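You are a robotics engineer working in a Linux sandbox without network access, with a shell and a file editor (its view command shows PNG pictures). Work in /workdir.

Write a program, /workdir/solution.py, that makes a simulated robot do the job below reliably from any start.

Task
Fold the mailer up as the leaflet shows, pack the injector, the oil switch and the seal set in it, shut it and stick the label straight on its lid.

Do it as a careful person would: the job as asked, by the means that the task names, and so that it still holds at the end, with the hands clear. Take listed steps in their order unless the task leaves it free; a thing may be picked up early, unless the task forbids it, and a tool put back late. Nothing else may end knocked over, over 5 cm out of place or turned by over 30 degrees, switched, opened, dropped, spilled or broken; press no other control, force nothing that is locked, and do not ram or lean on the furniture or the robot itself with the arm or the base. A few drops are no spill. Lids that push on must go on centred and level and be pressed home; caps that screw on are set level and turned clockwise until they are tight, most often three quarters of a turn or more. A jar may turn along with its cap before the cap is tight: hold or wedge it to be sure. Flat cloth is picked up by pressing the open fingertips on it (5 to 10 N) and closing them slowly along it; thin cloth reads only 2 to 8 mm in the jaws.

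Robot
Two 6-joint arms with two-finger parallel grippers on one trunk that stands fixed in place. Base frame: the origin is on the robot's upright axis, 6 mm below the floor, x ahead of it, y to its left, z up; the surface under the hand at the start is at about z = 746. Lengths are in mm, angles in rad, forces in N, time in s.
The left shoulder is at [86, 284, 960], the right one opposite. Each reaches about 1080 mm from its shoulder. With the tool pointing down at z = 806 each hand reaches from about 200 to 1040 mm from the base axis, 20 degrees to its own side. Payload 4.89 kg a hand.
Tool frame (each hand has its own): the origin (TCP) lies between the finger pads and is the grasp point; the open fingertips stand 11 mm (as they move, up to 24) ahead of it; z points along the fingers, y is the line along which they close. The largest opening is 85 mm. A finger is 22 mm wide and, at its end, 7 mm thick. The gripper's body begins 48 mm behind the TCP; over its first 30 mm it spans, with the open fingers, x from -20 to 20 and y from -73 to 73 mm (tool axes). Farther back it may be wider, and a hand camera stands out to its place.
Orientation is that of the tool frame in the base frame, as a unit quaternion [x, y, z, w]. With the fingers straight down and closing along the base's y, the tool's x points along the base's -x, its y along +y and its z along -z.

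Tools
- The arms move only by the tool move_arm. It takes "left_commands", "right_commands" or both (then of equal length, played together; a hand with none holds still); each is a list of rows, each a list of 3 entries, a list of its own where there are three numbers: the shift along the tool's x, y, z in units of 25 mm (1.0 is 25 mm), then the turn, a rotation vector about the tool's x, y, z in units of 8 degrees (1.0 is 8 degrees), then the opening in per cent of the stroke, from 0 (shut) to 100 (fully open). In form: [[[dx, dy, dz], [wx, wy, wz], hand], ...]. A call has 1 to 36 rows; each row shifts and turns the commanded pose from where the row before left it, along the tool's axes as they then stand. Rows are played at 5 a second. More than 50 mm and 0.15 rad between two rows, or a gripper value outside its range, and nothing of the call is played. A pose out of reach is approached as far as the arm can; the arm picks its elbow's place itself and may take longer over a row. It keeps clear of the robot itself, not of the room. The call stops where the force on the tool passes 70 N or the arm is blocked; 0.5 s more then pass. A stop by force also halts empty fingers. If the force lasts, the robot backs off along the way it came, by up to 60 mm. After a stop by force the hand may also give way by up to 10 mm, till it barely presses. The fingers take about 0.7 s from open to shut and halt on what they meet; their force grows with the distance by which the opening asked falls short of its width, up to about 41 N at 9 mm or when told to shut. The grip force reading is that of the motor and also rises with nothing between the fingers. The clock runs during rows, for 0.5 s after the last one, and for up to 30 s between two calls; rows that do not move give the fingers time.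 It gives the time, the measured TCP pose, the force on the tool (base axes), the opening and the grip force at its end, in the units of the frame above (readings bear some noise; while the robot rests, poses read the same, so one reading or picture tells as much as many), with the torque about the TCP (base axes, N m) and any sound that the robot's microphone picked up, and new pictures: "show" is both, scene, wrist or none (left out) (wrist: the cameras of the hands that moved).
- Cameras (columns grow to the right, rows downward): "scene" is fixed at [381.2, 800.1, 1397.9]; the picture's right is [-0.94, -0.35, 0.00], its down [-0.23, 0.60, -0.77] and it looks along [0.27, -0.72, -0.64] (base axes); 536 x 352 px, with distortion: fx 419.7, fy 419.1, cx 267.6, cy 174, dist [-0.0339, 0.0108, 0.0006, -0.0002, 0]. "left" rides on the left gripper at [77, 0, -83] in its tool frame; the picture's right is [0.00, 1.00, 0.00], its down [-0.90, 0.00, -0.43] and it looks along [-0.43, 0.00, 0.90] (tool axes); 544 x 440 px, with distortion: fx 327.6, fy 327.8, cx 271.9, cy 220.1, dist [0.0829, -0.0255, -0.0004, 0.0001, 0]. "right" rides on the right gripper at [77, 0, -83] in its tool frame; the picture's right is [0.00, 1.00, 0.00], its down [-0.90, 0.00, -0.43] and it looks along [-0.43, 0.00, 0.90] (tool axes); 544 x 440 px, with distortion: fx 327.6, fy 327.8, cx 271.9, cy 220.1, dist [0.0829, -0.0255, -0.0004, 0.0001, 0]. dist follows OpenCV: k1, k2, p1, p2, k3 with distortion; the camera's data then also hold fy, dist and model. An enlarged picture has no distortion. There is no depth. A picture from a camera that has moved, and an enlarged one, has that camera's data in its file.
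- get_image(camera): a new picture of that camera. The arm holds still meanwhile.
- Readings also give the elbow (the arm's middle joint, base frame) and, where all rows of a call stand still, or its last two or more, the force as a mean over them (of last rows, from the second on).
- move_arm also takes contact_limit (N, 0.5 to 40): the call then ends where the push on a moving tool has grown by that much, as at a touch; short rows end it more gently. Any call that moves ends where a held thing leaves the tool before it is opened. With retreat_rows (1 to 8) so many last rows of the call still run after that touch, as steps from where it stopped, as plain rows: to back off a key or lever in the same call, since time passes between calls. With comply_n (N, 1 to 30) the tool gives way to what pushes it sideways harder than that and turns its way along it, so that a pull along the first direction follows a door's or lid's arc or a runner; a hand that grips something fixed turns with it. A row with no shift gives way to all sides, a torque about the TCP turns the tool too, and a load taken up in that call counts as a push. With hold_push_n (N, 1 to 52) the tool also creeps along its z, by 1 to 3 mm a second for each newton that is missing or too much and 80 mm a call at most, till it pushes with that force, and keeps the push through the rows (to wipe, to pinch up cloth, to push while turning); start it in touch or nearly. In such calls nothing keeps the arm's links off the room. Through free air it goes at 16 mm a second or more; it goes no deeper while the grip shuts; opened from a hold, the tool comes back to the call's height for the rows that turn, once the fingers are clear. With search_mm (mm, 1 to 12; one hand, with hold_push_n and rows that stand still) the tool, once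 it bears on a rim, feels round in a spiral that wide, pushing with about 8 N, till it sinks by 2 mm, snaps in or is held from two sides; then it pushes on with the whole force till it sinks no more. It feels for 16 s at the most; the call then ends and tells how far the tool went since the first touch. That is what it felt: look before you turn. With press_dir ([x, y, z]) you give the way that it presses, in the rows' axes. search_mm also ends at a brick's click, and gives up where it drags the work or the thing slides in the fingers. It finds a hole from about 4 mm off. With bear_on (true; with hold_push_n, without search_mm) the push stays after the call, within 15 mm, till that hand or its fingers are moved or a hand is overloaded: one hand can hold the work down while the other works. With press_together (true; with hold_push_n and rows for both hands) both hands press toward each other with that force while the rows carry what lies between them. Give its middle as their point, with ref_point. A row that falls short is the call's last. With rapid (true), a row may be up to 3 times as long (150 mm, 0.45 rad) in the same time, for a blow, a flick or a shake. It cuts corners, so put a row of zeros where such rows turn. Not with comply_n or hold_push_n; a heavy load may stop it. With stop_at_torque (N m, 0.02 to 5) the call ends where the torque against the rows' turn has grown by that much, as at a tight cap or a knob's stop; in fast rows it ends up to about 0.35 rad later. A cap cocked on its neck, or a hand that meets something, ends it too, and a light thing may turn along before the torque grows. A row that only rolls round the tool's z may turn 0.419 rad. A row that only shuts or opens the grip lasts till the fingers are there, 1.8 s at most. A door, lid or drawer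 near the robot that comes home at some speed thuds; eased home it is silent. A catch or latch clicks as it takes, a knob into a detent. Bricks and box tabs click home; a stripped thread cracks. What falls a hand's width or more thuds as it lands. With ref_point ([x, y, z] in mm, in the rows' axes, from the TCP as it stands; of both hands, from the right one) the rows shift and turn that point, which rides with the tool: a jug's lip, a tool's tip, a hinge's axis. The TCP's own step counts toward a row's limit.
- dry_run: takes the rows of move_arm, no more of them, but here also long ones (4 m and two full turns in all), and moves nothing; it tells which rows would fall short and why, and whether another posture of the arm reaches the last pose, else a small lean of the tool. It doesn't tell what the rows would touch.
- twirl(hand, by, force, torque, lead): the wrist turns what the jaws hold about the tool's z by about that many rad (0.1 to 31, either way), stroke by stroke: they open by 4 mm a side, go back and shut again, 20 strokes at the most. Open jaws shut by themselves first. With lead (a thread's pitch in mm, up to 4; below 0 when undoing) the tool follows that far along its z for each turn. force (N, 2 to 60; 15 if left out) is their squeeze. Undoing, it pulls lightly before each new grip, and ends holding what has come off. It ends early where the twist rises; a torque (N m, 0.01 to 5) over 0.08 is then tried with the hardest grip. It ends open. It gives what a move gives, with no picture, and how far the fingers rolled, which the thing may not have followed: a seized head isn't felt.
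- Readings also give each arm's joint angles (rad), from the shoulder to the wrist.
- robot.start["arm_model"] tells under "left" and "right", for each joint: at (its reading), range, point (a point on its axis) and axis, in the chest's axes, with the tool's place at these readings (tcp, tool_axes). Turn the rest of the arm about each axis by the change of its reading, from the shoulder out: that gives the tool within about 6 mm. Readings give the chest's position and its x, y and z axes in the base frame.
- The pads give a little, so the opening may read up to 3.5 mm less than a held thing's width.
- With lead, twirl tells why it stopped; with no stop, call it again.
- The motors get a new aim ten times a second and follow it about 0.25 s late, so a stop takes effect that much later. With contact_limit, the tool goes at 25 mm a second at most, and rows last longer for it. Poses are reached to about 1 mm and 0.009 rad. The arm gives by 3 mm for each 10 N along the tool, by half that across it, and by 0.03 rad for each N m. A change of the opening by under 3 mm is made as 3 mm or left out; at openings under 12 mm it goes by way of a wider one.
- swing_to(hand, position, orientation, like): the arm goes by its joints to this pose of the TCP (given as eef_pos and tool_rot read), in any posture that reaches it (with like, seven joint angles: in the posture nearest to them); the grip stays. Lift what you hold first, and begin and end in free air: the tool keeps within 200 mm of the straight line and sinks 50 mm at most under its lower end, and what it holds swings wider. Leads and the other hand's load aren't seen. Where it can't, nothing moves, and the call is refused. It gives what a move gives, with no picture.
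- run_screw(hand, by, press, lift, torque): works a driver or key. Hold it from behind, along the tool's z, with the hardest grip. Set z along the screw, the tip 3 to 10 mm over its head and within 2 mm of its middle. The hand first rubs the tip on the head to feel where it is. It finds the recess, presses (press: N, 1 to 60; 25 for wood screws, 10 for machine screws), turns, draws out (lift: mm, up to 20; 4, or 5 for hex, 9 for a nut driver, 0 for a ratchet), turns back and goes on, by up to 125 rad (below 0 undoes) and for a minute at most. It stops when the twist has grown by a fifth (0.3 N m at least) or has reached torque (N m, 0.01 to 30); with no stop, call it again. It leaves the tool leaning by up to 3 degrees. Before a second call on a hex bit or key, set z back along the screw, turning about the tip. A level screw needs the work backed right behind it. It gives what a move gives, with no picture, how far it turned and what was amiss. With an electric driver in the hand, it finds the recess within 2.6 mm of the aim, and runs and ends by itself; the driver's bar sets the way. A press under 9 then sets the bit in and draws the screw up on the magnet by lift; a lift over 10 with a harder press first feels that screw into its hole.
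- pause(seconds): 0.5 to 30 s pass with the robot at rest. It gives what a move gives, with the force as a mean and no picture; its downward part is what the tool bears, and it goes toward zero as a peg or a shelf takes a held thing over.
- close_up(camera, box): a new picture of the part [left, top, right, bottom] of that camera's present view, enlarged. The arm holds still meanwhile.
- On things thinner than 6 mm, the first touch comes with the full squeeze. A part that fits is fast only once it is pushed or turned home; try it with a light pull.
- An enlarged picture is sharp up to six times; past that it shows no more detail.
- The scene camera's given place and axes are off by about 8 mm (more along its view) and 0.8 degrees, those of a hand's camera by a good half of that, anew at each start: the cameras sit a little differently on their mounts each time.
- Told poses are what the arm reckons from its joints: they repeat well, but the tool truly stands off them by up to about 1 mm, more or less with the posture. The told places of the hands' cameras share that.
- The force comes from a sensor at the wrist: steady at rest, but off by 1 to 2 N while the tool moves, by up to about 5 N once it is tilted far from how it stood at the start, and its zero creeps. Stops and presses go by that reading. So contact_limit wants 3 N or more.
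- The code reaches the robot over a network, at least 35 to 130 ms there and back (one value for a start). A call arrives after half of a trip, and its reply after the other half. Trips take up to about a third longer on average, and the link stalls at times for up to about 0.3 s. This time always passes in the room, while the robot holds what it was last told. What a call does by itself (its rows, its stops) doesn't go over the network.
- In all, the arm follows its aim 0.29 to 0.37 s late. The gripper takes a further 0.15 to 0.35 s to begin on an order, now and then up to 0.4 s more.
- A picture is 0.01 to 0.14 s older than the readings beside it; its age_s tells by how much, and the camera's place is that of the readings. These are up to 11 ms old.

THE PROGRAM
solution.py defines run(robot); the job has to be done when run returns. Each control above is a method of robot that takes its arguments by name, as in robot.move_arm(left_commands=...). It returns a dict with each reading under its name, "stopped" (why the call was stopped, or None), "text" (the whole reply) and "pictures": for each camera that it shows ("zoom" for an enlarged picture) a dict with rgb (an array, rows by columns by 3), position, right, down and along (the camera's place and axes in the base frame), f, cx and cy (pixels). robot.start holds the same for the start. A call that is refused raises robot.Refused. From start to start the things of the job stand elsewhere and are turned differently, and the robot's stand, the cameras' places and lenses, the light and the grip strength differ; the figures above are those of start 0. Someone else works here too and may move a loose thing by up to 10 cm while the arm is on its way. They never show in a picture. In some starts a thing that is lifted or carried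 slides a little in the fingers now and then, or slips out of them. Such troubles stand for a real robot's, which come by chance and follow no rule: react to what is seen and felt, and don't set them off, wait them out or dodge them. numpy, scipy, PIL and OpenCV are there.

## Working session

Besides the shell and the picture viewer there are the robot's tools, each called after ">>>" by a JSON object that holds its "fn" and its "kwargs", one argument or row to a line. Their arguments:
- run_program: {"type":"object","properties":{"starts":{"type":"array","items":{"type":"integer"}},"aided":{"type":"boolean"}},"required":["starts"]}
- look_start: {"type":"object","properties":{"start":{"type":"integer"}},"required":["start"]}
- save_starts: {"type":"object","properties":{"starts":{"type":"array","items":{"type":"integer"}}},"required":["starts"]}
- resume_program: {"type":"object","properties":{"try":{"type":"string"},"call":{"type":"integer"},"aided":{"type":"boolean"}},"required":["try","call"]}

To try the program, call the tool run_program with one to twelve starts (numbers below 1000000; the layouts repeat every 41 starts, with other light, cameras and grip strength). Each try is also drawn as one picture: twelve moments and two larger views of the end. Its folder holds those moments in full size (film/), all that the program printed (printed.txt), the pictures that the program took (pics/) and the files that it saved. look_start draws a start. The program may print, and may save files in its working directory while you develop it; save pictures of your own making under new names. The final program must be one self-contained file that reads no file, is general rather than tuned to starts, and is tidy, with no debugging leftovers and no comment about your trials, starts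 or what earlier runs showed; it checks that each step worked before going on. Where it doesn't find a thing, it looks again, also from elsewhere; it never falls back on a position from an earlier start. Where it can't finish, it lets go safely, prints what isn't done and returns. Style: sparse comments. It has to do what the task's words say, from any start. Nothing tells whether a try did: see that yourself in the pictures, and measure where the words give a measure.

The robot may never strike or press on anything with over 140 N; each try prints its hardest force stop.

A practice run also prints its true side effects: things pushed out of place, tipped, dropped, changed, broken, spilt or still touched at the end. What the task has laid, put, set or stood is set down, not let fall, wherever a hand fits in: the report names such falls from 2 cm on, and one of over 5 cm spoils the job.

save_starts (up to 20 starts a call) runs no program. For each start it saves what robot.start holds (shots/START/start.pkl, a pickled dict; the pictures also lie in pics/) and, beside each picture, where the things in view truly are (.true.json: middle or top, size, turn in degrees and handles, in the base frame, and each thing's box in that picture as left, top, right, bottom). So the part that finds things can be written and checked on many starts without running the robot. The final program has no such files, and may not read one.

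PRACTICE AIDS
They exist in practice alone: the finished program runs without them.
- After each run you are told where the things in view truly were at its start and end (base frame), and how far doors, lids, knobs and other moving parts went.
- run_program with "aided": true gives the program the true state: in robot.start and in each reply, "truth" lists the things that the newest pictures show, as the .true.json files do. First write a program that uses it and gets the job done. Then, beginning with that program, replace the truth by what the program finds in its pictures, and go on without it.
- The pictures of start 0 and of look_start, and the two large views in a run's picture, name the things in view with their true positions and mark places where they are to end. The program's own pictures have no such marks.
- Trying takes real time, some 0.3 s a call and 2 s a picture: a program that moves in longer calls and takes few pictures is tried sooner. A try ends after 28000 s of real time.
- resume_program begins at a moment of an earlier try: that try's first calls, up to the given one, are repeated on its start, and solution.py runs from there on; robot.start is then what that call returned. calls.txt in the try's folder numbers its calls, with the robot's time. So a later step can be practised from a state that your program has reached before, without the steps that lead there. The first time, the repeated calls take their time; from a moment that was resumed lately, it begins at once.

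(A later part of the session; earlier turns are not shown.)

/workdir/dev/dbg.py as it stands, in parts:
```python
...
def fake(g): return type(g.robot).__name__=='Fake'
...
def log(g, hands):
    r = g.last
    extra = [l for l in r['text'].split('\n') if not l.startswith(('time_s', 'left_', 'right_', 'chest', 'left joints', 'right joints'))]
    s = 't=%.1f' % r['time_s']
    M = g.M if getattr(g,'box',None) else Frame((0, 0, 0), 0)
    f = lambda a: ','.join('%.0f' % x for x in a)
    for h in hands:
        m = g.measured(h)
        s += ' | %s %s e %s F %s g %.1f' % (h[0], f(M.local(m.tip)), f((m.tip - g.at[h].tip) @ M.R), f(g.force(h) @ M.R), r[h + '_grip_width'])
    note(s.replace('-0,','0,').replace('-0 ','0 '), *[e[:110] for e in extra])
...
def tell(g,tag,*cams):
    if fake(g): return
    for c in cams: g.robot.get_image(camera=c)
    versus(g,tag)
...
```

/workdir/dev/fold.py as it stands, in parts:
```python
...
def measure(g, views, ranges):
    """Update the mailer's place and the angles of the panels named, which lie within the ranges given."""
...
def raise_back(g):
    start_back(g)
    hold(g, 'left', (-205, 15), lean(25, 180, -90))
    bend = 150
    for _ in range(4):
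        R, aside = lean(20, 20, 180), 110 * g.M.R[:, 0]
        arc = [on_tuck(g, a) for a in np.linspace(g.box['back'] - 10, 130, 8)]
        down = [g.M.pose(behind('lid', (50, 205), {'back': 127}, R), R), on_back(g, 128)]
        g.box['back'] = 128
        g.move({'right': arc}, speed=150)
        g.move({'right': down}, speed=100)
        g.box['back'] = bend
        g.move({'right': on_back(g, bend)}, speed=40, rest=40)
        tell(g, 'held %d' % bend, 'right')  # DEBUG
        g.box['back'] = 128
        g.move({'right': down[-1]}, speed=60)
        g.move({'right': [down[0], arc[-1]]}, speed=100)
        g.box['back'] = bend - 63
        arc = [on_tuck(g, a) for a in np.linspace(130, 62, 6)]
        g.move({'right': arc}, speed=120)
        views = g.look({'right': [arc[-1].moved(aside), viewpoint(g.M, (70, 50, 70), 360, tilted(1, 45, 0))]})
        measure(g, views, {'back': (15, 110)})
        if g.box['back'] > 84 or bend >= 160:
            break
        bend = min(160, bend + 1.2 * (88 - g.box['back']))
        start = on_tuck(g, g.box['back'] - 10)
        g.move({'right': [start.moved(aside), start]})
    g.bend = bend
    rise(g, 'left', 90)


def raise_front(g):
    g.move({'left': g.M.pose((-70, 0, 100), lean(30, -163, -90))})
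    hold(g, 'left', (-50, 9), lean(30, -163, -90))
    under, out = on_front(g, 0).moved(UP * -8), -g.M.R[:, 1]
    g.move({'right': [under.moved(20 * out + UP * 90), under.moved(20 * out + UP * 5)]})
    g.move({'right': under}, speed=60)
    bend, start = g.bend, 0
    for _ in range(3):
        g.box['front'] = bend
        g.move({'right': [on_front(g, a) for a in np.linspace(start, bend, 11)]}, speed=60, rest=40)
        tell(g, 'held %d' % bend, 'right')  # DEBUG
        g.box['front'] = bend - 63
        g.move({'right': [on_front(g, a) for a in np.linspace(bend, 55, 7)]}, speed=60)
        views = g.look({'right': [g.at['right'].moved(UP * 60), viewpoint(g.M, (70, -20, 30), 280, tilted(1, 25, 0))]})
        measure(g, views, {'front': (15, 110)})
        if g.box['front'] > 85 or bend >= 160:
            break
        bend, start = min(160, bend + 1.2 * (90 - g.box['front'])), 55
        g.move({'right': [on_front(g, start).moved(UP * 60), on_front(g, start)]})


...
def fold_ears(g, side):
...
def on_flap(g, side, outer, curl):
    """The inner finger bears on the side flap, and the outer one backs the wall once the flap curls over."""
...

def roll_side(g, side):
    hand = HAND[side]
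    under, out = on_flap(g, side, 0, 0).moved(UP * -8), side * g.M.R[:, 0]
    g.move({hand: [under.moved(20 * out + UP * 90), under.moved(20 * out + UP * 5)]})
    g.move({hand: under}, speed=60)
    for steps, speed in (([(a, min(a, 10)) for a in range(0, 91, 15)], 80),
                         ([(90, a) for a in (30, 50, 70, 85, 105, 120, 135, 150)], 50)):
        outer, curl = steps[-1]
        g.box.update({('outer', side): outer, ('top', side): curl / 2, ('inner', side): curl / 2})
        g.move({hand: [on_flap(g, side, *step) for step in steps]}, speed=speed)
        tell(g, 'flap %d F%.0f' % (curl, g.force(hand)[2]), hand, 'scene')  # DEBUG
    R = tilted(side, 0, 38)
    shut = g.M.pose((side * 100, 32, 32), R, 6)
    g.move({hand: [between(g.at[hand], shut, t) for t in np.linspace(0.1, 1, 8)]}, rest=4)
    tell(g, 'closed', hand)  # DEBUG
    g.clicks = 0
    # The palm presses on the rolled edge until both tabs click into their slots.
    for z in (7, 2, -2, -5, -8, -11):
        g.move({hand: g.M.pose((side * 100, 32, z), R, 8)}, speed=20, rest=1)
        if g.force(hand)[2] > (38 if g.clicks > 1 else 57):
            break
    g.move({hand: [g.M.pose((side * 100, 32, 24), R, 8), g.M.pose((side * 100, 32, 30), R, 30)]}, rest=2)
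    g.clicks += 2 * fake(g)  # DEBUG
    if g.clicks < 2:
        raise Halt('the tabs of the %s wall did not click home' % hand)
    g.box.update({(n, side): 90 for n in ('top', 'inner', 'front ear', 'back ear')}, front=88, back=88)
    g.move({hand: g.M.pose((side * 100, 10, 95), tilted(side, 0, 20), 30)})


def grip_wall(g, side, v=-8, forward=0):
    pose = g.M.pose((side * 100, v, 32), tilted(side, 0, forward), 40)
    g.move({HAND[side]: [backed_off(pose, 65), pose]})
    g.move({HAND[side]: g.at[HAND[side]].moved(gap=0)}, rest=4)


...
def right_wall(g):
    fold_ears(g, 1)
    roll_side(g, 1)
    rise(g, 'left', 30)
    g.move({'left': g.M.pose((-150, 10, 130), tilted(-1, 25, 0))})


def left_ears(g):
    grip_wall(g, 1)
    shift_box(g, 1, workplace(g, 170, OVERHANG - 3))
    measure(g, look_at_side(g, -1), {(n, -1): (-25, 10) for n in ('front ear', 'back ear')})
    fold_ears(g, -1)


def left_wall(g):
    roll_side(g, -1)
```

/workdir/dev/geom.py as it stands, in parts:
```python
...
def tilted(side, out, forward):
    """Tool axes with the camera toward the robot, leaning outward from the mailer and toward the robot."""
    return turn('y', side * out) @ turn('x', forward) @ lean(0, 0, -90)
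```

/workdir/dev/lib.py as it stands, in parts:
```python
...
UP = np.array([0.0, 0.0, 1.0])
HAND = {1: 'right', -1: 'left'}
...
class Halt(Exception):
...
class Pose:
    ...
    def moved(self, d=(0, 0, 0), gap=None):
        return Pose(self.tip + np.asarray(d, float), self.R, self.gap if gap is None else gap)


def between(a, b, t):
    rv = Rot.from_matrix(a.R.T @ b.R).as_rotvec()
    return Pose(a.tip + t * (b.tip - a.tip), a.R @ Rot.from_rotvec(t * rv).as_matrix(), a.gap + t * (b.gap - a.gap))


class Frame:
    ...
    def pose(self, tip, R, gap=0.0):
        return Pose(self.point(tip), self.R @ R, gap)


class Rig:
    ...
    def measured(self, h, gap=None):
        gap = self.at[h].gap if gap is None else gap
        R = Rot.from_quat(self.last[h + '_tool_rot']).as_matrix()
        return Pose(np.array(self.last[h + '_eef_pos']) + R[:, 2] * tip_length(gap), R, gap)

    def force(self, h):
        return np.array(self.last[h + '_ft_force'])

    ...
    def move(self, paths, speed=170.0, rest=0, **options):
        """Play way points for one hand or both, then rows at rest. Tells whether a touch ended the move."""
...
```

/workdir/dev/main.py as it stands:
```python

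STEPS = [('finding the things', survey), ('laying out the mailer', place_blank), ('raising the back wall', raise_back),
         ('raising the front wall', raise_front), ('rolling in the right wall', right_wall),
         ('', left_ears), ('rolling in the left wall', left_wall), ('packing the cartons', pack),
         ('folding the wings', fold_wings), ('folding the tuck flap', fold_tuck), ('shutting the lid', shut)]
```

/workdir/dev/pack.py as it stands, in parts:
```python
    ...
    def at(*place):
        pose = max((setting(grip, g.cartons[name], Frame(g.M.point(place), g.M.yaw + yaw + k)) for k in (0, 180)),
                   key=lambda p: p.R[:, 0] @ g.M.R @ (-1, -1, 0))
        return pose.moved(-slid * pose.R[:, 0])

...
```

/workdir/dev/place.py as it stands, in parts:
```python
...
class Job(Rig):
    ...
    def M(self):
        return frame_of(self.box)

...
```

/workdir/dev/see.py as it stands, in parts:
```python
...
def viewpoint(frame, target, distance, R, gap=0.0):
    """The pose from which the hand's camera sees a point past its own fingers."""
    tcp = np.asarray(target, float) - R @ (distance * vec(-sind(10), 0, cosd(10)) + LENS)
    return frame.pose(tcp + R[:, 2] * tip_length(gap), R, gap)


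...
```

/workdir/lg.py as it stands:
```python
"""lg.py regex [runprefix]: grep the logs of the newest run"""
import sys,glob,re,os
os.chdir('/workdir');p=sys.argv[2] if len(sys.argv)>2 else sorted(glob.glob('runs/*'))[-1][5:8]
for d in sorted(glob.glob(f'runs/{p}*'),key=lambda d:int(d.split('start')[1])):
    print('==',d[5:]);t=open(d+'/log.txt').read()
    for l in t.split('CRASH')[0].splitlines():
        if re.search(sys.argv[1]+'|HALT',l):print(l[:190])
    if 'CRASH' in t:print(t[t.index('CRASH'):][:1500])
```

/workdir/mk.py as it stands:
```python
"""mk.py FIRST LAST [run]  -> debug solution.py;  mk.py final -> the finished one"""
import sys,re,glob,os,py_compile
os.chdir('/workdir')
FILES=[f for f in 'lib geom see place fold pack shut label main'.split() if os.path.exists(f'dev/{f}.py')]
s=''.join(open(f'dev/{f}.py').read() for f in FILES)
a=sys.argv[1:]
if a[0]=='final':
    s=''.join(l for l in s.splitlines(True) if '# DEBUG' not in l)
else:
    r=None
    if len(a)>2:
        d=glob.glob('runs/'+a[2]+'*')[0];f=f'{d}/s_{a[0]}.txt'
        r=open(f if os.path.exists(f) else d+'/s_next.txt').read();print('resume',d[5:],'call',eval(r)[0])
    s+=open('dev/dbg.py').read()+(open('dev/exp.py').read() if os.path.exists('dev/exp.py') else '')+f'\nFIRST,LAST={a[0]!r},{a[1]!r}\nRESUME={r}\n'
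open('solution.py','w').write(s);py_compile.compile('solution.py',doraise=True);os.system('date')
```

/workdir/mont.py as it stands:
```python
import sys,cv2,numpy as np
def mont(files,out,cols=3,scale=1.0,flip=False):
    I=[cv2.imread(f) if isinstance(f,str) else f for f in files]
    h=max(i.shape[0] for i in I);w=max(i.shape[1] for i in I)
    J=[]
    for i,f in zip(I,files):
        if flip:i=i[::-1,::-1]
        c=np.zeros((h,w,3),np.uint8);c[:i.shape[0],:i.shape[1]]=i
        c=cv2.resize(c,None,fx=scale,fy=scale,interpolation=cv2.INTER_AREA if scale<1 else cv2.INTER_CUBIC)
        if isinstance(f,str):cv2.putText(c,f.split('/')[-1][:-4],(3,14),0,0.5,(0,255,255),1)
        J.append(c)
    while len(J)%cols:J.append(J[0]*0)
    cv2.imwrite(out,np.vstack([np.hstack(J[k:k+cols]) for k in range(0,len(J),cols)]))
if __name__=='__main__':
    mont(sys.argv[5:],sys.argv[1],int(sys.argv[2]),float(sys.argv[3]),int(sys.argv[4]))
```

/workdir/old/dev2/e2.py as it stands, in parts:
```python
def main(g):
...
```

>>> {"fn": "run_program", "kwargs": {
  "starts": [0,2,16],
  "aided": true
}}

```text
start 0: the program ran to its end; ended at 184 s after 90 calls; force stops 0; side effects: sk mailer is still touched; picture: runs/036_start0/film.png
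truly, at the start (base frame, mm): mailer middle [641.0, 50.0, 747.0], turned -84.0 degrees; injector middle [866.0, 302.0, 757.0], turned -101.0 degrees; mailer inside top [645.0, 50.0, 749.0], turned -84.0 degrees; oil switch middle [706.0, 466.0, 762.0], turned 77.0 degrees; seal set middle [565.0, 402.0, 757.0], turned -169.0 degrees; label middle [681.0, -267.0, 821.0], turned -83.0 degrees; mailer right inner wall middle [662.0, -151.0, 747.0], turned to 0.0 degrees (shut 90.0, open 0.0); mailer right wall top middle [659.0, -117.0, 747.0], turned to 0.0 degrees (shut 90.0, open 0.0); label feeder middle [717.0, -262.0, 783.0], turned -83.0 degrees; mailer right outer wall middle [655.0, -84.0, 747.0], turned to 0.0 degrees (shut 90.0, open 0.0); mailer right front ear middle [564.0, -87.0, 747.0], turned to -0.0 degrees (shut 90.0, open 0.0); mailer right back ear middle [745.0, -68.0, 747.0], turned to 0.0 degrees (shut 90.0, open 0.0); mailer front wall middle [550.0, 40.0, 747.0], turned to 0.0 degrees (shut 90.0, open 0.0); mailer right lid wing middle [836.0, -45.0, 747.0], turned to 0.0 degrees (shut 90.0, open 0.0); mailer back wall middle [733.0, 59.0, 747.0], turned to -0.0 degrees (shut 90.0, open 0.0); mailer left inner wall middle [620.0, 250.0, 747.0], turned to 0.0 degrees (shut 90.0, open 0.0)
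truly, at the end (base frame, mm): mailer middle [464.0, 105.0, 747.0], turned -87.0 degrees; injector middle [866.0, 302.0, 757.0], turned -101.0 degrees; mailer inside top [468.0, 105.0, 749.0], turned -87.0 degrees; oil switch middle [706.0, 466.0, 762.0], turned 77.0 degrees; seal set middle [593.0, 422.0, 757.0], turned -169.0 degrees; label middle [681.0, -267.0, 821.0], turned -83.0 degrees; mailer back wall middle [527.0, 108.0, 778.0], turned to 86.3 degrees (shut 90.0, open 0.0); mailer left outer wall middle [457.0, 238.0, 748.0], turned to 0.0 degrees (shut 90.0, open 0.0); mailer left back ear middle [526.0, 235.0, 776.0], turned to -10.8 degrees (shut 90.0, open 0.0); mailer front wall middle [400.0, 101.0, 778.0], turned to 85.7 degrees (shut 90.0, open 0.0); mailer left front ear middle [389.0, 228.0, 776.0], turned to -10.7 degrees (shut 90.0, open 0.0); mailer right lid wing middle [538.0, -6.0, 869.0], turned to 0.0 degrees (shut 90.0, open 0.0); mailer left wall top middle [455.0, 272.0, 748.0], turned to -0.4 degrees (shut 90.0, open 0.0); mailer lid middle [532.0, 108.0, 868.0], turned to 1.3 degrees (shut 90.0, open 0.0); mailer left lid wing middle [526.0, 223.0, 869.0], turned to 0.0 degrees (shut 90.0, open 0.0); mailer left inner wall middle [453.0, 305.0, 748.0], turned to 0.4 degrees (shut 90.0, open 0.0)
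truly, parts that move: mailer right inner wall turns from 90 (shut) to 0 (open) degrees: 0 at the start, 0 to 0 on the way, 0 at the end; mailer right wall top turns from 90 (shut) to 0 (open) degrees: 0 at the start, 0 to 0 on the way, 0 at the end; mailer right outer wall turns from 90 (shut) to 0 (open) degrees: 0 at the start, 0 to 0 on the way, 0 at the end; mailer right front ear turns from 90 (shut) to 0 (open) degrees: -0 at the start, -24.3 to -0 on the way, -10.7 at the end; mailer right back ear turns from 90 (shut) to 0 (open) degrees: 0 at the start, -26.8 to 0 on the way, -10.8 at the end; mailer front wall turns from 90 (shut) to 0 (open) degrees: 0 at the start, -0.3 to 145.1 on the way, 85.7 at the end; mailer right lid wing turns from 90 (shut) to 0 (open) degrees: 0 at the start, 0 to 0 on the way, 0 at the end; mailer back wall turns from 90 (shut) to 0 (open) degrees: -0 at the start, -0.8 to 147.3 on the way, 86.3 at the end

start 2: the program ran to its end; ended at 277 s after 141 calls; force stops 1, the hardest at 70 N; side effects: sk mailer is still touched; picture: runs/036_start2/film.png
truly, at the start (base frame, mm): mailer middle [715.0, 6.0, 733.0], turned -156.0 degrees; injector middle [722.0, 340.0, 743.0], turned -135.0 degrees; mailer inside top [717.0, 2.0, 735.0], turned -156.0 degrees; oil switch middle [499.0, 153.0, 748.0], turned 175.0 degrees; seal set middle [562.0, 248.0, 743.0], turned -53.0 degrees; label middle [690.0, -412.0, 807.0], turned -90.0 degrees; mailer right inner wall middle [531.0, -75.0, 733.0], turned to 0.0 degrees (shut 90.0, open 0.0); mailer right wall top middle [561.0, -62.0, 733.0], turned to 0.0 degrees (shut 90.0, open 0.0); mailer right back ear middle [635.0, -128.0, 733.0], turned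 to 0.0 degrees (shut 90.0, open 0.0); mailer right outer wall middle [593.0, -48.0, 733.0], turned to 0.0 degrees (shut 90.0, open 0.0); mailer right lid wing middle [684.0, -209.0, 733.0], turned to 0.0 degrees (shut 90.0, open 0.0); mailer right front ear middle [562.0, 38.0, 733.0], turned to -0.0 degrees (shut 90.0, open 0.0); mailer back wall middle [752.0, -79.0, 733.0], turned to -0.0 degrees (shut 90.0, open 0.0); mailer front wall middle [679.0, 90.0, 733.0], turned to 0.0 degrees (shut 90.0, open 0.0); mailer lid middle [788.0, -162.0, 733.0], turned to -0.0 degrees (shut 90.0, open 0.0); mailer left front ear middle [796.0, 140.0, 733.0], turned to -0.0 degrees (shut 90.0, open 0.0)
truly, at the end (base frame, mm): mailer middle [446.0, 22.0, 733.0], turned -88.0 degrees; injector middle [722.0, 340.0, 743.0], turned -135.0 degrees; mailer inside top [450.0, 22.0, 735.0], turned -88.0 degrees; oil switch middle [514.0, 435.0, 748.0], turned 176.0 degrees; seal set middle [575.0, 330.0, 743.0], turned -53.0 degrees; label middle [690.0, -412.0, 807.0], turned -90.0 degrees; mailer right back ear middle [484.0, -77.0, 764.0], turned to 89.5 degrees (shut 90.0, open 0.0); mailer right inner wall middle [449.0, -75.0, 765.0], turned to 97.7 degrees (shut 90.0, open 0.0); mailer right outer wall middle [449.0, -82.0, 764.0], turned to 89.6 degrees (shut 90.0, open 0.0); mailer right wall top middle [449.0, -78.0, 795.0], turned to 81.6 degrees (shut 90.0, open 0.0); mailer right front ear middle [413.0, -79.0, 764.0], turned to 89.5 degrees (shut 90.0, open 0.0); mailer back wall middle [508.0, 24.0, 764.0], turned to 87.5 degrees (shut 90.0, open 0.0); mailer left outer wall middle [441.0, 156.0, 734.0], turned to 0.7 degrees (shut 90.0, open 0.0); mailer left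 back ear middle [509.0, 151.0, 762.0], turned to -10.1 degrees (shut 90.0, open 0.0); mailer right lid wing middle [515.0, -91.0, 855.0], turned to 0.0 degrees (shut 90.0, open 0.0); mailer front wall middle [383.0, 20.0, 764.0], turned to 87.5 degrees (shut 90.0, open 0.0)
truly, parts that move: mailer right inner wall turns from 90 (shut) to 0 (open) degrees: 0 at the start, -0.4 to 118.1 on the way, 97.7 at the end; mailer right wall top turns from 90 (shut) to 0 (open) degrees: 0 at the start, 0 to 81.6 on the way, 81.6 at the end; mailer right back ear turns from 90 (shut) to 0 (open) degrees: 0 at the start, -25.6 to 154.3 on the way, 89.5 at the end; mailer right outer wall turns from 90 (shut) to 0 (open) degrees: 0 at the start, 0 to 90.3 on the way, 89.6 at the end; mailer right lid wing turns from 90 (shut) to 0 (open) degrees: 0 at the start, 0 to 0 on the way, 0 at the end; mailer right front ear turns from 90 (shut) to 0 (open) degrees: -0 at the start, -34 to 150.5 on the way, 89.5 at the end; mailer back wall turns from 90 (shut) to 0 (open) degrees: -0 at the start, -0.6 to 146.9 on the way, 87.5 at the end; mailer front wall turns from 90 (shut) to 0 (open) degrees: 0 at the start, -0.2 to 148.3 on the way, 87.5 at the end

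start 16: the program ran to its end; ended at 217 s after 106 calls; force stops 0; side effects: sk mailer is still touched; picture: runs/036_start16/film.png
truly, at the start (base frame, mm): mailer middle [742.0, 115.0, 750.0], turned 124.0 degrees; injector middle [841.0, 352.0, 760.0], turned 13.0 degrees; mailer inside top [739.0, 113.0, 752.0], turned 124.0 degrees; oil switch middle [677.0, 372.0, 765.0], turned 125.0 degrees; seal set middle [560.0, 373.0, 760.0], turned -92.0 degrees; label middle [541.0, -235.0, 824.0], turned -119.0 degrees; mailer left lid wing middle [653.0, -82.0, 750.0], turned to 0.0 degrees (shut 90.0, open 0.0); mailer left back ear middle [737.0, -41.0, 750.0], turned to 0.0 degrees (shut 90.0, open 0.0); mailer lid middle [590.0, 14.0, 750.0], turned to -0.0 degrees (shut 90.0, open 0.0); label feeder middle [574.0, -253.0, 786.0], turned -119.0 degrees; mailer tuck flap middle [518.0, -34.0, 750.0], turned to -0.0 degrees (shut 90.0, open 0.0); mailer back wall middle [665.0, 64.0, 750.0], turned to -0.0 degrees (shut 90.0, open 0.0); mailer right inner wall middle [631.0, 282.0, 750.0], turned to 0.0 degrees (shut 90.0, open 0.0); mailer right wall top middle [649.0, 255.0, 750.0], turned to 0.0 degrees (shut 90.0, open 0.0); mailer left outer wall middle [816.0, 3.0, 750.0], turned to 0.0 degrees (shut 90.0, open 0.0); mailer left wall top middle [835.0, -25.0, 750.0], turned to 0.0 degrees (shut 90.0, open 0.0)
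truly, at the end (base frame, mm): mailer middle [439.0, 147.0, 750.0], turned -92.0 degrees; injector middle [841.0, 352.0, 760.0], turned 13.0 degrees; mailer inside top [443.0, 147.0, 752.0], turned -92.0 degrees; oil switch middle [693.0, 402.0, 765.0], turned 126.0 degrees; seal set middle [577.0, 470.0, 760.0], turned -91.0 degrees; label middle [541.0, -235.0, 824.0], turned -119.0 degrees; mailer back wall middle [503.0, 144.0, 781.0], turned to 86.3 degrees (shut 90.0, open 0.0); mailer left outer wall middle [444.0, 281.0, 750.0], turned to 0.0 degrees (shut 90.0, open 0.0); mailer left back ear middle [512.0, 271.0, 779.0], turned to -9.9 degrees (shut 90.0, open 0.0); mailer front wall middle [377.0, 149.0, 781.0], turned to 88.7 degrees (shut 90.0, open 0.0); mailer left front ear middle [372.0, 275.0, 779.0], turned to -20.4 degrees (shut 90.0, open 0.0); mailer right lid wing middle [503.0, 30.0, 872.0], turned to -0.0 degrees (shut 90.0, open 0.0); mailer left wall top middle [445.0, 314.0, 750.0], turned to -0.4 degrees (shut 90.0, open 0.0); mailer lid middle [507.0, 144.0, 871.0], turned to 1.4 degrees (shut 90.0, open 0.0); mailer left lid wing middle [511.0, 259.0, 872.0], turned to 0.0 degrees (shut 90.0, open 0.0); mailer left inner wall middle [447.0, 348.0, 750.0], turned to 0.4 degrees (shut 90.0, open 0.0)
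truly, parts that move: mailer left lid wing turns from 90 (shut) to 0 (open) degrees: 0 at the start, 0 to 0 on the way, 0 at the end; mailer left back ear turns from 90 (shut) to 0 (open) degrees: 0 at the start, -25.1 to 0 on the way, -9.9 at the end; mailer lid turns from 90 (shut) to 0 (open) degrees: -0 at the start, -0 to 11.2 on the way, 1.4 at the end; mailer tuck flap turns from 90 (shut) to 0 (open) degrees: -0 at the start, -0 to 1.1 on the way, 1.1 at the end; mailer back wall turns from 90 (shut) to 0 (open) degrees: -0 at the start, -0.9 to 146.7 on the way, 86.3 at the end; mailer right inner wall turns from 90 (shut) to 0 (open) degrees: 0 at the start, 0 to 0 on the way, 0 at the end; mailer right wall top turns from 90 (shut) to 0 (open) degrees: 0 at the start, 0 to 0 on the way, 0 at the end; mailer left outer wall turns from 90 (shut) to 0 (open) degrees: 0 at the start, 0 to 0.1 on the way, 0 at the end
```

```bash
cd /workdir; python3 lg.py 'STAGE|^off|SEE (meas|held|lid|fir|free|press|end)|stopped|heard' | cut -c1-150
```

```text
== 036_start0
STAGE survey 0 t=0
STAGE place_blank 18 t=26
off [ 57.1 175.4   0. ] 5.8
off [ 0.4 20.9  0. ] -3.0
off [ 2.2 -0.7  0. ] 0.3
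STAGE raise_back 41 t=64
SEE held 150 err -0.9,-2.6,-0.1 1.3d t0 | Lbe=-10 Rbe=-10 back=141
SEE measure 0.95 err 0.3,0.2,0.9 -0.0d t0 back=82/82 | 
SEE held 157 err 0.3,0.2,-0.1 -0.0d t0 | Lbe=-27 Rbe=-27 back=147
SEE measure 0.75 err 0.4,0.5,0.9 0.0d t0 back=86/87 | Lbe=-11
STAGE raise_front 76 t=152
SEE held 157 err -0.6,2.6,-0.1 1.0d t0 | Lbe=-11 Lfe=-24 Rfe=-24 back=86 front=145
SEE measure 0.48 err -0.4,-0.2,-0.1 0.1d t0 front=105/86 back=86/86 | Lbe=-11 Lfe=-11
HALT the mailer is not as expected
SEE end err -0.4,-0.2,-0.1 0.1d t0 | Lbe=-11 Lfe=-11 back=86 front=86
== 036_start2
STAGE survey 0 t=0
STAGE place_blank 18 t=25
t=36.9 | l -2,-353,9 e 0,0,0 F 0,1,1 g 44.4 stopped in row 3 (left hand): the force on the tool changed by as much as was asked; the commanded pose no
t=49.4 | l 75,-348,58 e 0,0,0 F 0,0,0 g 31.3 stopped in row 7 (left hand): the held thing left the tool; the commanded pose is now the measured one
t=70.7 | l 11,-473,19 e 0,0,0 F 0,0,1 g 35.6 stopped in row 3 (left hand): the force on the tool changed by as much as was asked; the commanded pose n
off [ 14.5 268.6   0. ] -66.5
off [-3.5 19.8  0. ] -1.1
off [-0.9  0.   0. ] 0.1
STAGE raise_back 62 t=100
SEE held 150 err -0.1,-2.0,-0.1 0.8d t0 | Lbe=-7 Rbe=-7 back=139
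SEE measure 0.94 err 0.8,1.3,-0.1 -0.5d t0 back=80/80 tuck=3/? | 
SEE held 159 err 0.8,1.3,-0.1 -0.5d t0 | Lbe=-26 Rbe=-26 back=147
SEE measure 0.87 err 0.9,1.0,-0.1 -0.5d t0 back=86/86 Rbe=-9/? | Lbe=-10
STAGE raise_front 97 t=185
SEE held 159 err 1.0,3.0,-0.1 0.5d t0 | Lbe=-10 Lfe=-34 Rfe=-34 back=86 front=148
SEE measure 1.00 err 1.1,0.5,-0.1 0.1d t0 front=87/88 back=87/86 | Lbe=-10 Lfe=-16
STAGE right_wall 108 t=216
SEE held 154 err 1.1,0.5,-0.1 0.1d t0 | Lbe=-10 Lfe=-16 Rbe=154 Rfe=-16 back=81
SEE held 154 err 1.1,0.5,-0.1 0.1d t0 | Lbe=-10 Lfe=-16 Rfe=150 back=80 front=82
SEE measure 1.00 err 0.6,1.3,-0.1 -0.1d t0 front=82/82 back=81/80 Rfe=89/? Rbe=91/? | Lbe=-10 Lfe=-16
t=275.4 | r 100,34,15 e 0,2,23 F 6,-3,51 g 9.7 heard: click, click
t=276.8 | r 100,35,28 e 0,0,0 F 1,-2,0 g 29.7 stops so far: 1, the hardest at 70 N stopped in row 4 (left hand): the force on the tool passed its limi
HALT the arm was stopped: stopped in row 4 (left hand): the force on the tool passed its limit at 70 N (the readings are from after the stop); the com
SEE end err -0.4,1.3,-0.1 -0.1d t0 | Lbe=-10 Rinner=98 Rtop=82
== 036_start16
STAGE survey 0 t=0
STAGE place_blank 18 t=26
off [ 12.  302.6   0. ] -142.4
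off [-27.6 104.4   0. ] -86.2
off [-1.  15.3  0. ] -3.3
off [ 1.8 -0.7  0. ] 0.1
STAGE raise_back 57 t=99
SEE held 150 err -0.8,-1.2,0.4 1.8d t0 | Lbe=-9 Rbe=-9 back=140
SEE measure 0.94 err 1.4,0.9,0.4 0.2d t0 back=81/81 | 
SEE held 158 err 1.4,0.9,0.4 0.2d t0 | Lbe=-25 Rbe=-25 back=147
SEE measure 0.87 err 1.6,0.7,0.4 0.2d t0 back=86/86 Rbe=-9/? | Lbe=-10
STAGE raise_front 92 t=186
SEE held 158 err 1.6,0.7,0.4 0.2d t0 | Lbe=-10 Lfe=-42 Rfe=-42 back=86 front=150
SEE measure 0.47 err 0.9,-0.6,0.4 0.5d t0 front=101/89 back=86/86 | Lbe=-10 Lfe=-20
HALT the mailer is not as expected
SEE end err 0.9,-0.6,0.4 0.5d t0 | Lbe=-10 Lfe=-20 back=86
```

```bash
cd /workdir && sed -n '/t=36.9/,/t=70.7/p' runs/036_start2/log.txt | cut -c1-100; echo; sed -n '/STAGE raise_front/,$p' runs/036_start2/log.txt | grep -v 'SEE \(meas\|held\)' | cut -c1-110 | sed -n '2,4p;22,50p'; python3 mont.py /tmp/a.png 3 0.7 0 $(ls runs/036_start2/pics/*scene.png | tail -2) $(ls runs/036_start0/pics/*right.png | tail -1)
```

```text
t=36.9 | l -2,-353,9 e 0,0,0 F 0,1,1 g 44.4 stopped in row 3 (left hand): the force on the tool chan
t=38.4 | l -2,-353,8 e 0,0,0 F 0,0,0 g 56.8
t=39.6 | l -2,-353,99 e 0,0,0 F 0,1,0 g 56.8
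t=42.5 | l 139,-220,118 e 0,1,0 F 0,1,0 g 56.8
tcarton oil switch [  1.3 498.4 153.1  -4.9]
pick oil switch [ 0.6 -0.1 16.4] -0.1
t=43.9 | l 139,-221,44 e 0,0,0 F 0,1,0 g 56.8
t=45.7 | l 139,-221,18 e 0,0,0 F 0,0,0 g 56.8
t=47.4 | l 139,-221,18 e 0,0,0 F -1,0,0 g 35.6
grip 35.6 12.6
t=49.4 | l 75,-348,58 e 0,0,0 F 0,0,0 g 31.3 stopped in row 7 (left hand): the held thing left the t
t=51.2 | l 10,-473,26 e 0,0,0 F 0,0,0 g 31.3
t=52.7 | l 10,-473,26 e 0,0,0 F 0,0,0 g 47.1
t=53.9 | l 11,-474,117 e 0,-1,1 F 0,1,0 g 47.1
t=57.2 | r 264,186,433 e 0,0,0 F 0,0,0 g 0.0 | l 47,-308,433 e 0,0,0 F 0,0,0 g 0.0
tcarton oil switch [  4.  501.3 206.8 152.4]
t=60.7 | l 115,-270,118 e 0,0,0 F 0,0,1 g 58.4
tcarton oil switch [  1.4 502.7 218.9 175.7]
pick oil switch [-0.3 -0.1 16.4] -0.7
t=62.3 | l 109,-280,45 e 0,0,1 F 0,1,0 g 58.4
t=64.1 | l 109,-280,19 e 0,0,1 F 0,1,1 g 58.4
t=66.4 | l 109,-280,19 e 0,0,1 F 0,0,0 g 35.6
grip 35.6 14.2
t=69.1 | l 11,-474,27 e 0,0,1 F 0,1,0 g 35.6
t=70.7 | l 11,-473,19 e 0,0,0 F 0,0,1 g 35.6 stopped in row 3 (left hand): the force on the tool cha

t=186.8 | l -70,1,100 e 0,1,0 F 1,-1,1 g 0.0
t=188.3 | l -45,16,12 e -1,2,-1 F 2,-1,1 g 0.0
t=189.7 | l -44,16,4 e -1,2,13 F 0,-6,36 g 0.0
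t=253.5 | r 175,33,189 e 1,1,1 F 3,0,1 g 0.0
t=256.6 | r 246,-52,-20 e 0,1,1 F 3,0,2 g 0.0
t=257.7 | r 231,-52,-25 e 5,1,2 F 21,-2,0 g 0.0
t=261.2 | r 108,-14,108 e 0,1,2 F 3,-1,0 g 0.0
SEE flap 10 F0 err 0.6,1.3,-0.1 -0.1d t0 | Lbe=-10 Lfe=-16 Rinner=6 Rtop=7 back=80 front=82
t=264.8 | r 89,34,31 e 0,2,3 F 0,-2,2 g 34.5
SEE flap 150 F2 err 0.6,1.3,-0.1 -0.1d t0 | Lbe=-10 Rinner=86 Rtop=63 back=81 front=82
t=268.0 | r 100,34,30 e 0,2,-2 F -2,-1,-8 g 9.2
SEE closed err 0.6,1.3,0.9 -0.1d t1 | Lbe=-10 Rinner=118 Rtop=62 back=82 front=82
t=270.9 | r 100,35,17 e 0,3,10 F 4,0,19 g 9.2
t=272.3 | r 100,35,17 e 0,3,15 F 5,-3,31 g 9.2
t=273.3 | r 100,34,16 e 0,2,18 F 5,-3,41 g 9.7
t=274.4 | r 100,35,16 e 0,3,21 F 5,-3,46 g 9.7
t=275.4 | r 100,34,15 e 0,2,23 F 6,-3,51 g 9.7 heard: click, click
t=276.8 | r 100,35,28 e 0,0,0 F 1,-2,0 g 29.7 stops so far: 1, the hardest at 70 N stopped in row 4 (left hand
HALT the arm was stopped: stopped in row 4 (left hand): the force on the tool passed its limit at 70 N (the re
SEE end err -0.4,1.3,-0.1 -0.1d t0 | Lbe=-10 Rinner=98 Rtop=82
```

View /tmp/a.png

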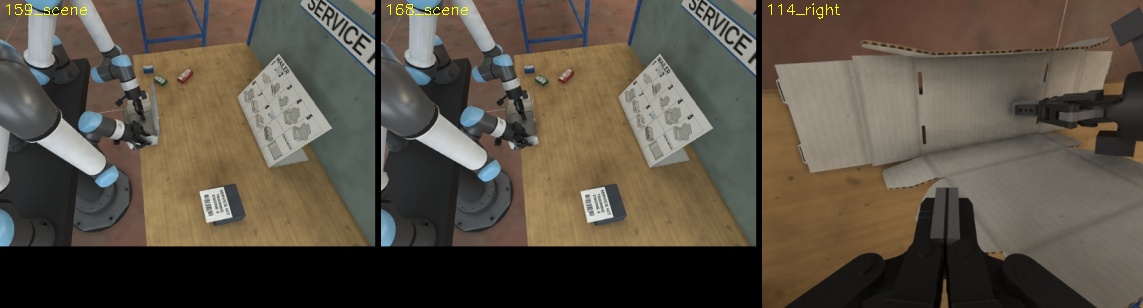

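```bash
cd /workdir && grep -h '^t=' runs/036_start{0,2}/log.txt | python3 -c "
import sys,re
for l in sys.stdin:
    F=[[int(x) for x in m.split(',')] for m in re.findall(r'F (\S+)',l)]
    if max(abs(x) for f in F for x in f)>11: print(l[:100].strip())" | head -16; python3 - <<'E'
f=open('/workdir/dev/fold.py').read()
f=f.replace("""viewpoint(g.M, (70, -20, 30), 280, tilted(1, 25, 0))]})
        measure(g, views, {'front': (15, 110)})""","""viewpoint(g.M, (70, -20, 30), 320, tilted(1, 40, -17))]})
        g.box.update({('front ear', s): -14 for s in HAND})
        measure(g, views, {'front': (15, 100)} | {('front ear', s): (-35, 10) for s in HAND})""")
f=f.replace("""        measure(g, views, {'back': (15, 110)})""","""        g.box.update({('back ear', s): -10 for s in HAND})
        measure(g, views, {'back': (15, 110)})""")
f=f.replace("    bend = 150\n","    bend = 158\n").replace("bend >= 160","bend >= 163").replace("min(160, bend","min(163, bend")
f=f.replace("    g.bend = bend\n","").replace("bend, start = g.bend, 0","bend, start = 158, 0").replace("g.box['front'] > 85 or","g.box['front'] > 83 or").replace("g.box['back'] > 84 or","g.box['back'] > 83 or")
f=f.replace("= bend - 63","= bend - 72")
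f=f.replace("on_flap(g, side, 0, 0).moved(UP * -8)","on_flap(g, side, 0, 0).moved(-UP)")
f=f.replace("""    R = tilted(side, 0, 38)
    shut =""","""    if side > 0:
        g.move({'left': g.at['left'].moved(UP * 8)})
    R = tilted(side, 0, 38)
    shut =""")
f=f.replace("""def roll_side(g, side):""","""def roll_side(g, side):""")
a=f.index("    if side > 0:\n        g.move({'left': g.at"); b=f.index("def grip_wall")
f=f[:a]+'''

def latch_side(g, side):
    """Squeeze the wall flat, and press its rolled edge with the palm until both tabs click into their slots."""
    hand, R = HAND[side], tilted(side, 0, 38)
    g.clicks = 2 * fake(g)  # DEBUG
    for gap in (9.4, 6, 10, 8, 0):
        shut = g.M.pose((side * 100, 32, 32), R, gap)
        g.move({hand: [between(g.at[hand], shut, t) for t in np.linspace(0.1, 1, 8)]}, rest=4)
        tell(g, 'closed %s' % g.last.get(hand + '_finger_force'), hand)  # DEBUG
        for z in (7, 2, -2, -5, -8, -11):
            g.move({hand: g.M.pose((side * 100, 32, z), R, gap)}, speed=20, rest=1)
            if g.force(hand)[2] > (35 if g.clicks > 1 else 55):
                break
        g.move({hand: [g.M.pose((side * 100, 32, 20), R, gap), g.M.pose((side * 100, 32, 20), R, 26)]}, rest=2)
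        if g.clicks > 1:
            break
    else:
        raise Halt('the tabs of the %s wall did not click home' % hand)
    g.clicks = 0
    g.box.update({(n, side): 90 for n in ('top', 'inner', 'front ear', 'back ear')}, front=88, back=88)
    g.move({hand: g.M.pose((side * 100, 10, 95), tilted(side, 0, 20), 30)})


'''+f[b:]
f=f.replace("""    roll_side(g, 1)
""","""    roll_side(g, 1)
    g.move({'left': g.at['left'].moved(UP * 8)})
def right_latch(g):  # DEBUG
    latch_side(g, 1)
""").replace("""    roll_side(g, -1)
""","""    roll_side(g, -1)
    latch_side(g, -1)
""").replace("def left_ears(g):","def left_wall(g):").replace("""    fold_ears(g, -1)


def left_wall(g):
""","""    fold_ears(g, -1)
def left_roll(g):  # DEBUG
""")
open('/workdir/dev/fold.py','w').write(f)
open('/workdir/dev/main.py','w').write('''

STEPS = [('finding the things', survey),
         ('laying out the mailer', place_blank),
         ('raising the back wall', raise_back),
         ('raising the front wall', raise_front),
         ('rolling in the right wall', right_wall),
         ('', right_latch),  # DEBUG
         ('rolling in the left wall', left_wall),
         ('', left_roll),  # DEBUG
         ('packing the cartons', pack),
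         ('folding the wings', fold_wings),
         ('folding the tuck flap', fold_tuck),
         ('shutting the lid', shut)]
''')
f=open('/workdir/dev/dbg.py').read()
f=f.replace("    for h in hands:\n        m = g.measured(h)","    for h in [h for h in g.at if h in hands or np.linalg.norm(g.force(h))>45]:\n        m = g.measured(h)")
open('/workdir/dev/dbg.py','w').write(f)
E
SKIP='(roll|latch)_side.*(LINK|KNUCKLE|PALM)|grip_wall' python3 off.py raise_front left_roll 0 90 91 92 2>&1 | tail; python3 mk.py survey shut
```

```text
t=19.1 | r 93,47,3 e 0,-1,5 F 1,-3,12 g 0.0 | l -105,69,3 e -1,0,5 F 0,-1,10 g 0.0
t=78.4 | l -44,15,3 e -1,0,12 F -1,-3,35 g 0.0
t=89.5 | l -199,14,3 e -1,-1,13 F 4,-6,39 g 0.0
t=136.1 | r -2,32,24 e 0,1,6 F 1,4,13 g 0.0
t=138.2 | r -2,32,24 e 0,1,6 F 1,4,12 g 0.0
t=156.8 | l -44,14,5 e -1,0,13 F 0,-3,36 g 0.0
t=169.9 | r 39,-32,24 e -1,-1,6 F 2,-4,14 g 0.0
t=175.7 | r 39,-31,24 e -1,-1,6 F 1,-3,13 g 0.0
t=113.6 | l -44,17,3 e -1,2,12 F -2,-4,35 g 0.0
t=124.2 | l -199,16,3 e -1,1,13 F 3,-9,40 g 0.0
t=170.0 | r -2,34,24 e 0,3,7 F 1,3,13 g 0.0
t=172.1 | r -2,34,24 e 0,3,7 F 1,3,13 g 0.0
t=189.7 | l -44,16,4 e -1,2,13 F 0,-6,36 g 0.0
t=202.7 | r 39,-28,24 e -1,2,8 F 2,-4,15 g 0.0
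t=208.4 | r 39,-28,23 e -1,3,7 F 2,-2,13 g 0.0
t=257.7 | r 231,-52,-25 e 5,1,2 F 21,-2,0 g 0.0
fold_ears:10<right_wall:1 r LINK/back ear+ -2; r SBOX/wing+ -1; r W3/things 15
fold_ears:13<right_wall:1 r SBOX/wing+ -1; r W3/things 15; r LINK/back ear+ -1
fold_ears:10<left_wall:4 l SBOX/wing- -5; l LINK/back ear- -3; l W3/things 9; l SBOX/lid 4
fold_ears:13<left_wall:4 l SBOX/lid 4; l SBOX/wing- -5; l W3/things 9; l LINK/back ear- -2; l KNUCKLE/back ear- 3
raise_front:4 r w1/TRUNK -4 x1@91; r w2/TRUNK -5 x1@91; r w3/TRUNK 7 x1@91
raise_front:5 r w1/TRUNK 3 x1@91; r w2/TRUNK 1 x1@91; r w3/TRUNK 10 x1@91
raise_front:9 r w2/TRUNK 8 x1@91
fold_ears:14<left_wall:4 l SHOULDER -9 x1@91; l JOINT2 3 x1@91
fold_ears:8<left_wall:4 l JOINT2 4 x1@91; l SHOULDER -3 x1@91
time [158, 158, 158, 158]
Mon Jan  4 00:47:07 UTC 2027
```

>>> {"fn": "run_program", "kwargs": {
  "starts": [0,16],
  "aided": true
}}

```text
start 0: the program ran to its end; ended at 513 s after 270 calls; force stops 0; side effects: none; picture: runs/037_start0/film.png
truly, at the start (base frame, mm): mailer middle [641.0, 50.0, 747.0], turned -84.0 degrees; injector middle [866.0, 302.0, 757.0], turned -101.0 degrees; mailer inside top [645.0, 50.0, 749.0], turned -84.0 degrees; oil switch middle [706.0, 466.0, 762.0], turned 77.0 degrees; seal set middle [565.0, 402.0, 757.0], turned -169.0 degrees; label middle [681.0, -267.0, 821.0], turned -83.0 degrees; mailer right inner wall middle [662.0, -151.0, 747.0], turned to 0.0 degrees (shut 90.0, open 0.0); mailer right wall top middle [659.0, -117.0, 747.0], turned to 0.0 degrees (shut 90.0, open 0.0); label feeder middle [717.0, -262.0, 783.0], turned -83.0 degrees; mailer right outer wall middle [655.0, -84.0, 747.0], turned to 0.0 degrees (shut 90.0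, open 0.0); mailer right front ear middle [564.0, -87.0, 747.0], turned to -0.0 degrees (shut 90.0, open 0.0); mailer right back ear middle [745.0, -68.0, 747.0], turned to 0.0 degrees (shut 90.0, open 0.0); mailer front wall middle [550.0, 40.0, 747.0], turned to 0.0 degrees (shut 90.0, open 0.0); mailer right lid wing middle [836.0, -45.0, 747.0], turned to 0.0 degrees (shut 90.0, open 0.0); mailer back wall middle [733.0, 59.0, 747.0], turned to -0.0 degrees (shut 90.0, open 0.0); mailer left inner wall middle [620.0, 250.0, 747.0], turned to 0.0 degrees (shut 90.0, open 0.0)
truly, at the end (base frame, mm): mailer middle [624.0, 34.0, 747.0], turned -90.0 degrees; injector middle [651.0, 58.0, 760.0], turned 90.0 degrees; mailer inside top [628.0, 34.0, 749.0], turned -90.0 degrees; oil switch middle [612.0, -21.0, 765.0], turned 0.0 degrees; seal set middle [602.0, 54.0, 760.0], turned -90.0 degrees; label middle [681.0, -267.0, 821.0], turned -83.0 degrees; mailer right lid wing middle [664.0, -58.0, 870.0], turned to 90.3 degrees (shut 90.0, open 0.0); mailer left lid wing middle [664.0, 124.0, 870.0], turned to 92.9 degrees (shut 90.0, open 0.0); mailer tuck flap middle [669.0, 34.0, 948.0], turned to 43.0 degrees (shut 90.0, open 0.0); mailer right wall top middle [624.0, -67.0, 809.0], turned to 83.5 degrees (shut 90.0, open 0.0); mailer left wall top middle [624.0, 134.0, 809.0], turned to 90.3 degrees (shut 90.0, open 0.0); mailer lid middle [686.0, 34.0, 868.0], turned to -0.3 degrees (shut 90.0, open 0.0); mailer right outer wall middle [624.0, -70.0, 778.0], turned to 89.6 degrees (shut 90.0, open 0.0); mailer left outer wall middle [624.0, 137.0, 778.0], turned to 89.5 degrees (shut 90.0, open 0.0); mailer right inner wall middle [624.0, -63.0, 779.0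], turned to 95.8 degrees (shut 90.0, open 0.0); mailer left inner wall middle [624.0, 130.0, 778.0], turned to 89.0 degrees (shut 90.0, open 0.0)
truly, parts that move: mailer right inner wall turns from 90 (shut) to 0 (open) degrees: 0 at the start, -0.4 to 119.5 on the way, 95.8 at the end; mailer right wall top turns from 90 (shut) to 0 (open) degrees: 0 at the start, -0.2 to 88.7 on the way, 83.5 at the end; mailer right outer wall turns from 90 (shut) to 0 (open) degrees: 0 at the start, 0 to 90.4 on the way, 89.6 at the end; mailer right front ear turns from 90 (shut) to 0 (open) degrees: -0 at the start, -24.2 to 153.8 on the way, 89.5 at the end; mailer right back ear turns from 90 (shut) to 0 (open) degrees: 0 at the start, -23.1 to 152.9 on the way, 89.5 at the end; mailer front wall turns from 90 (shut) to 0 (open) degrees: 0 at the start, -0.2 to 145.1 on the way, 89.5 at the end; mailer right lid wing turns from 90 (shut) to 0 (open) degrees: 0 at the start, 0 to 153.1 on the way, 90.3 at the end; mailer back wall turns from 90 (shut) to 0 (open) degrees: -0 at the start, -0.7 to 146 on the way, 89.6 at the end

start 16: the program ran to its end; ended at 434 s after 239 calls; force stops 0; side effects: none; picture: runs/037_start16/film.png
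truly, at the start (base frame, mm): mailer middle [742.0, 115.0, 750.0], turned 124.0 degrees; injector middle [841.0, 352.0, 760.0], turned 13.0 degrees; mailer inside top [739.0, 113.0, 752.0], turned 124.0 degrees; oil switch middle [677.0, 372.0, 765.0], turned 125.0 degrees; seal set middle [560.0, 373.0, 760.0], turned -92.0 degrees; label middle [541.0, -235.0, 824.0], turned -119.0 degrees; mailer left lid wing middle [653.0, -82.0, 750.0], turned to 0.0 degrees (shut 90.0, open 0.0); mailer left back ear middle [737.0, -41.0, 750.0], turned to 0.0 degrees (shut 90.0, open 0.0); mailer lid middle [590.0, 14.0, 750.0], turned to -0.0 degrees (shut 90.0, open 0.0); label feeder middle [574.0, -253.0, 786.0], turned -119.0 degrees; mailer tuck flap middle [518.0, -34.0, 750.0], turned to -0.0 degrees (shut 90.0, open 0.0); mailer back wall middle [665.0, 64.0, 750.0], turned to -0.0 degrees (shut 90.0, open 0.0); mailer right inner wall middle [631.0, 282.0, 750.0], turned to 0.0 degrees (shut 90.0, open 0.0); mailer right wall top middle [649.0, 255.0, 750.0], turned to 0.0 degrees (shut 90.0, open 0.0); mailer left outer wall middle [816.0, 3.0, 750.0], turned to 0.0 degrees (shut 90.0, open 0.0); mailer left wall top middle [835.0, -25.0, 750.0], turned to 0.0 degrees (shut 90.0, open 0.0)
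truly, at the end (base frame, mm): mailer middle [626.0, 65.0, 750.0], turned -93.0 degrees; injector middle [841.0, 353.0, 760.0], turned 13.0 degrees; mailer inside top [630.0, 65.0, 752.0], turned -93.0 degrees; oil switch middle [693.0, 402.0, 765.0], turned 125.0 degrees; seal set middle [578.0, 470.0, 760.0], turned -92.0 degrees; label middle [541.0, -235.0, 824.0], turned -119.0 degrees; mailer right lid wing middle [683.0, -53.0, 873.0], turned to 0.0 degrees (shut 90.0, open 0.0); mailer tuck flap middle [690.0, 62.0, 958.0], turned to 1.1 degrees (shut 90.0, open 0.0); mailer left lid wing middle [696.0, 176.0, 872.0], turned to -1.1 degrees (shut 90.0, open 0.0); mailer right wall top middle [620.0, -35.0, 812.0], turned to 81.2 degrees (shut 90.0, open 0.0); mailer lid middle [689.0, 62.0, 871.0], turned to -0.4 degrees (shut 90.0, open 0.0); mailer right outer wall middle [620.0, -38.0, 781.0], turned to 89.6 degrees (shut 90.0, open 0.0); mailer right inner wall middle [620.0, -31.0, 782.0], turned to 98.0 degrees (shut 90.0, open 0.0); mailer left back ear middle [666.0, 163.0, 780.0], turned to 89.5 degrees (shut 90.0, open 0.0); label feeder middle [574.0, -253.0, 786.0], turned -119.0 degrees; mailer left wall top middle [632.0, 165.0, 812.0], turned to 88.3 degrees (shut 90.0, open 0.0)
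truly, parts that move: mailer left lid wing turns from 90 (shut) to 0 (open) degrees: 0 at the start, -1.1 to 0 on the way, -1.1 at the end; mailer left back ear turns from 90 (shut) to 0 (open) degrees: 0 at the start, -16.2 to 156.7 on the way, 89.5 at the end; mailer lid turns from 90 (shut) to 0 (open) degrees: -0 at the start, -0.5 to 10.9 on the way, -0.4 at the end; mailer tuck flap turns from 90 (shut) to 0 (open) degrees: -0 at the start, -0 to 1.4 on the way, 1.1 at the end; mailer back wall turns from 90 (shut) to 0 (open) degrees: -0 at the start, -0.6 to 143.3 on the way, 89.3 at the end; mailer right inner wall turns from 90 (shut) to 0 (open) degrees: 0 at the start, 0 to 120.4 on the way, 98 at the end; mailer right wall top turns from 90 (shut) to 0 (open) degrees: 0 at the start, 0 to 86.1 on the way, 81.2 at the end; mailer left outer wall turns from 90 (shut) to 0 (open) degrees: 0 at the start, -0.1 to 90.4 on the way, 89.5 at the end
```

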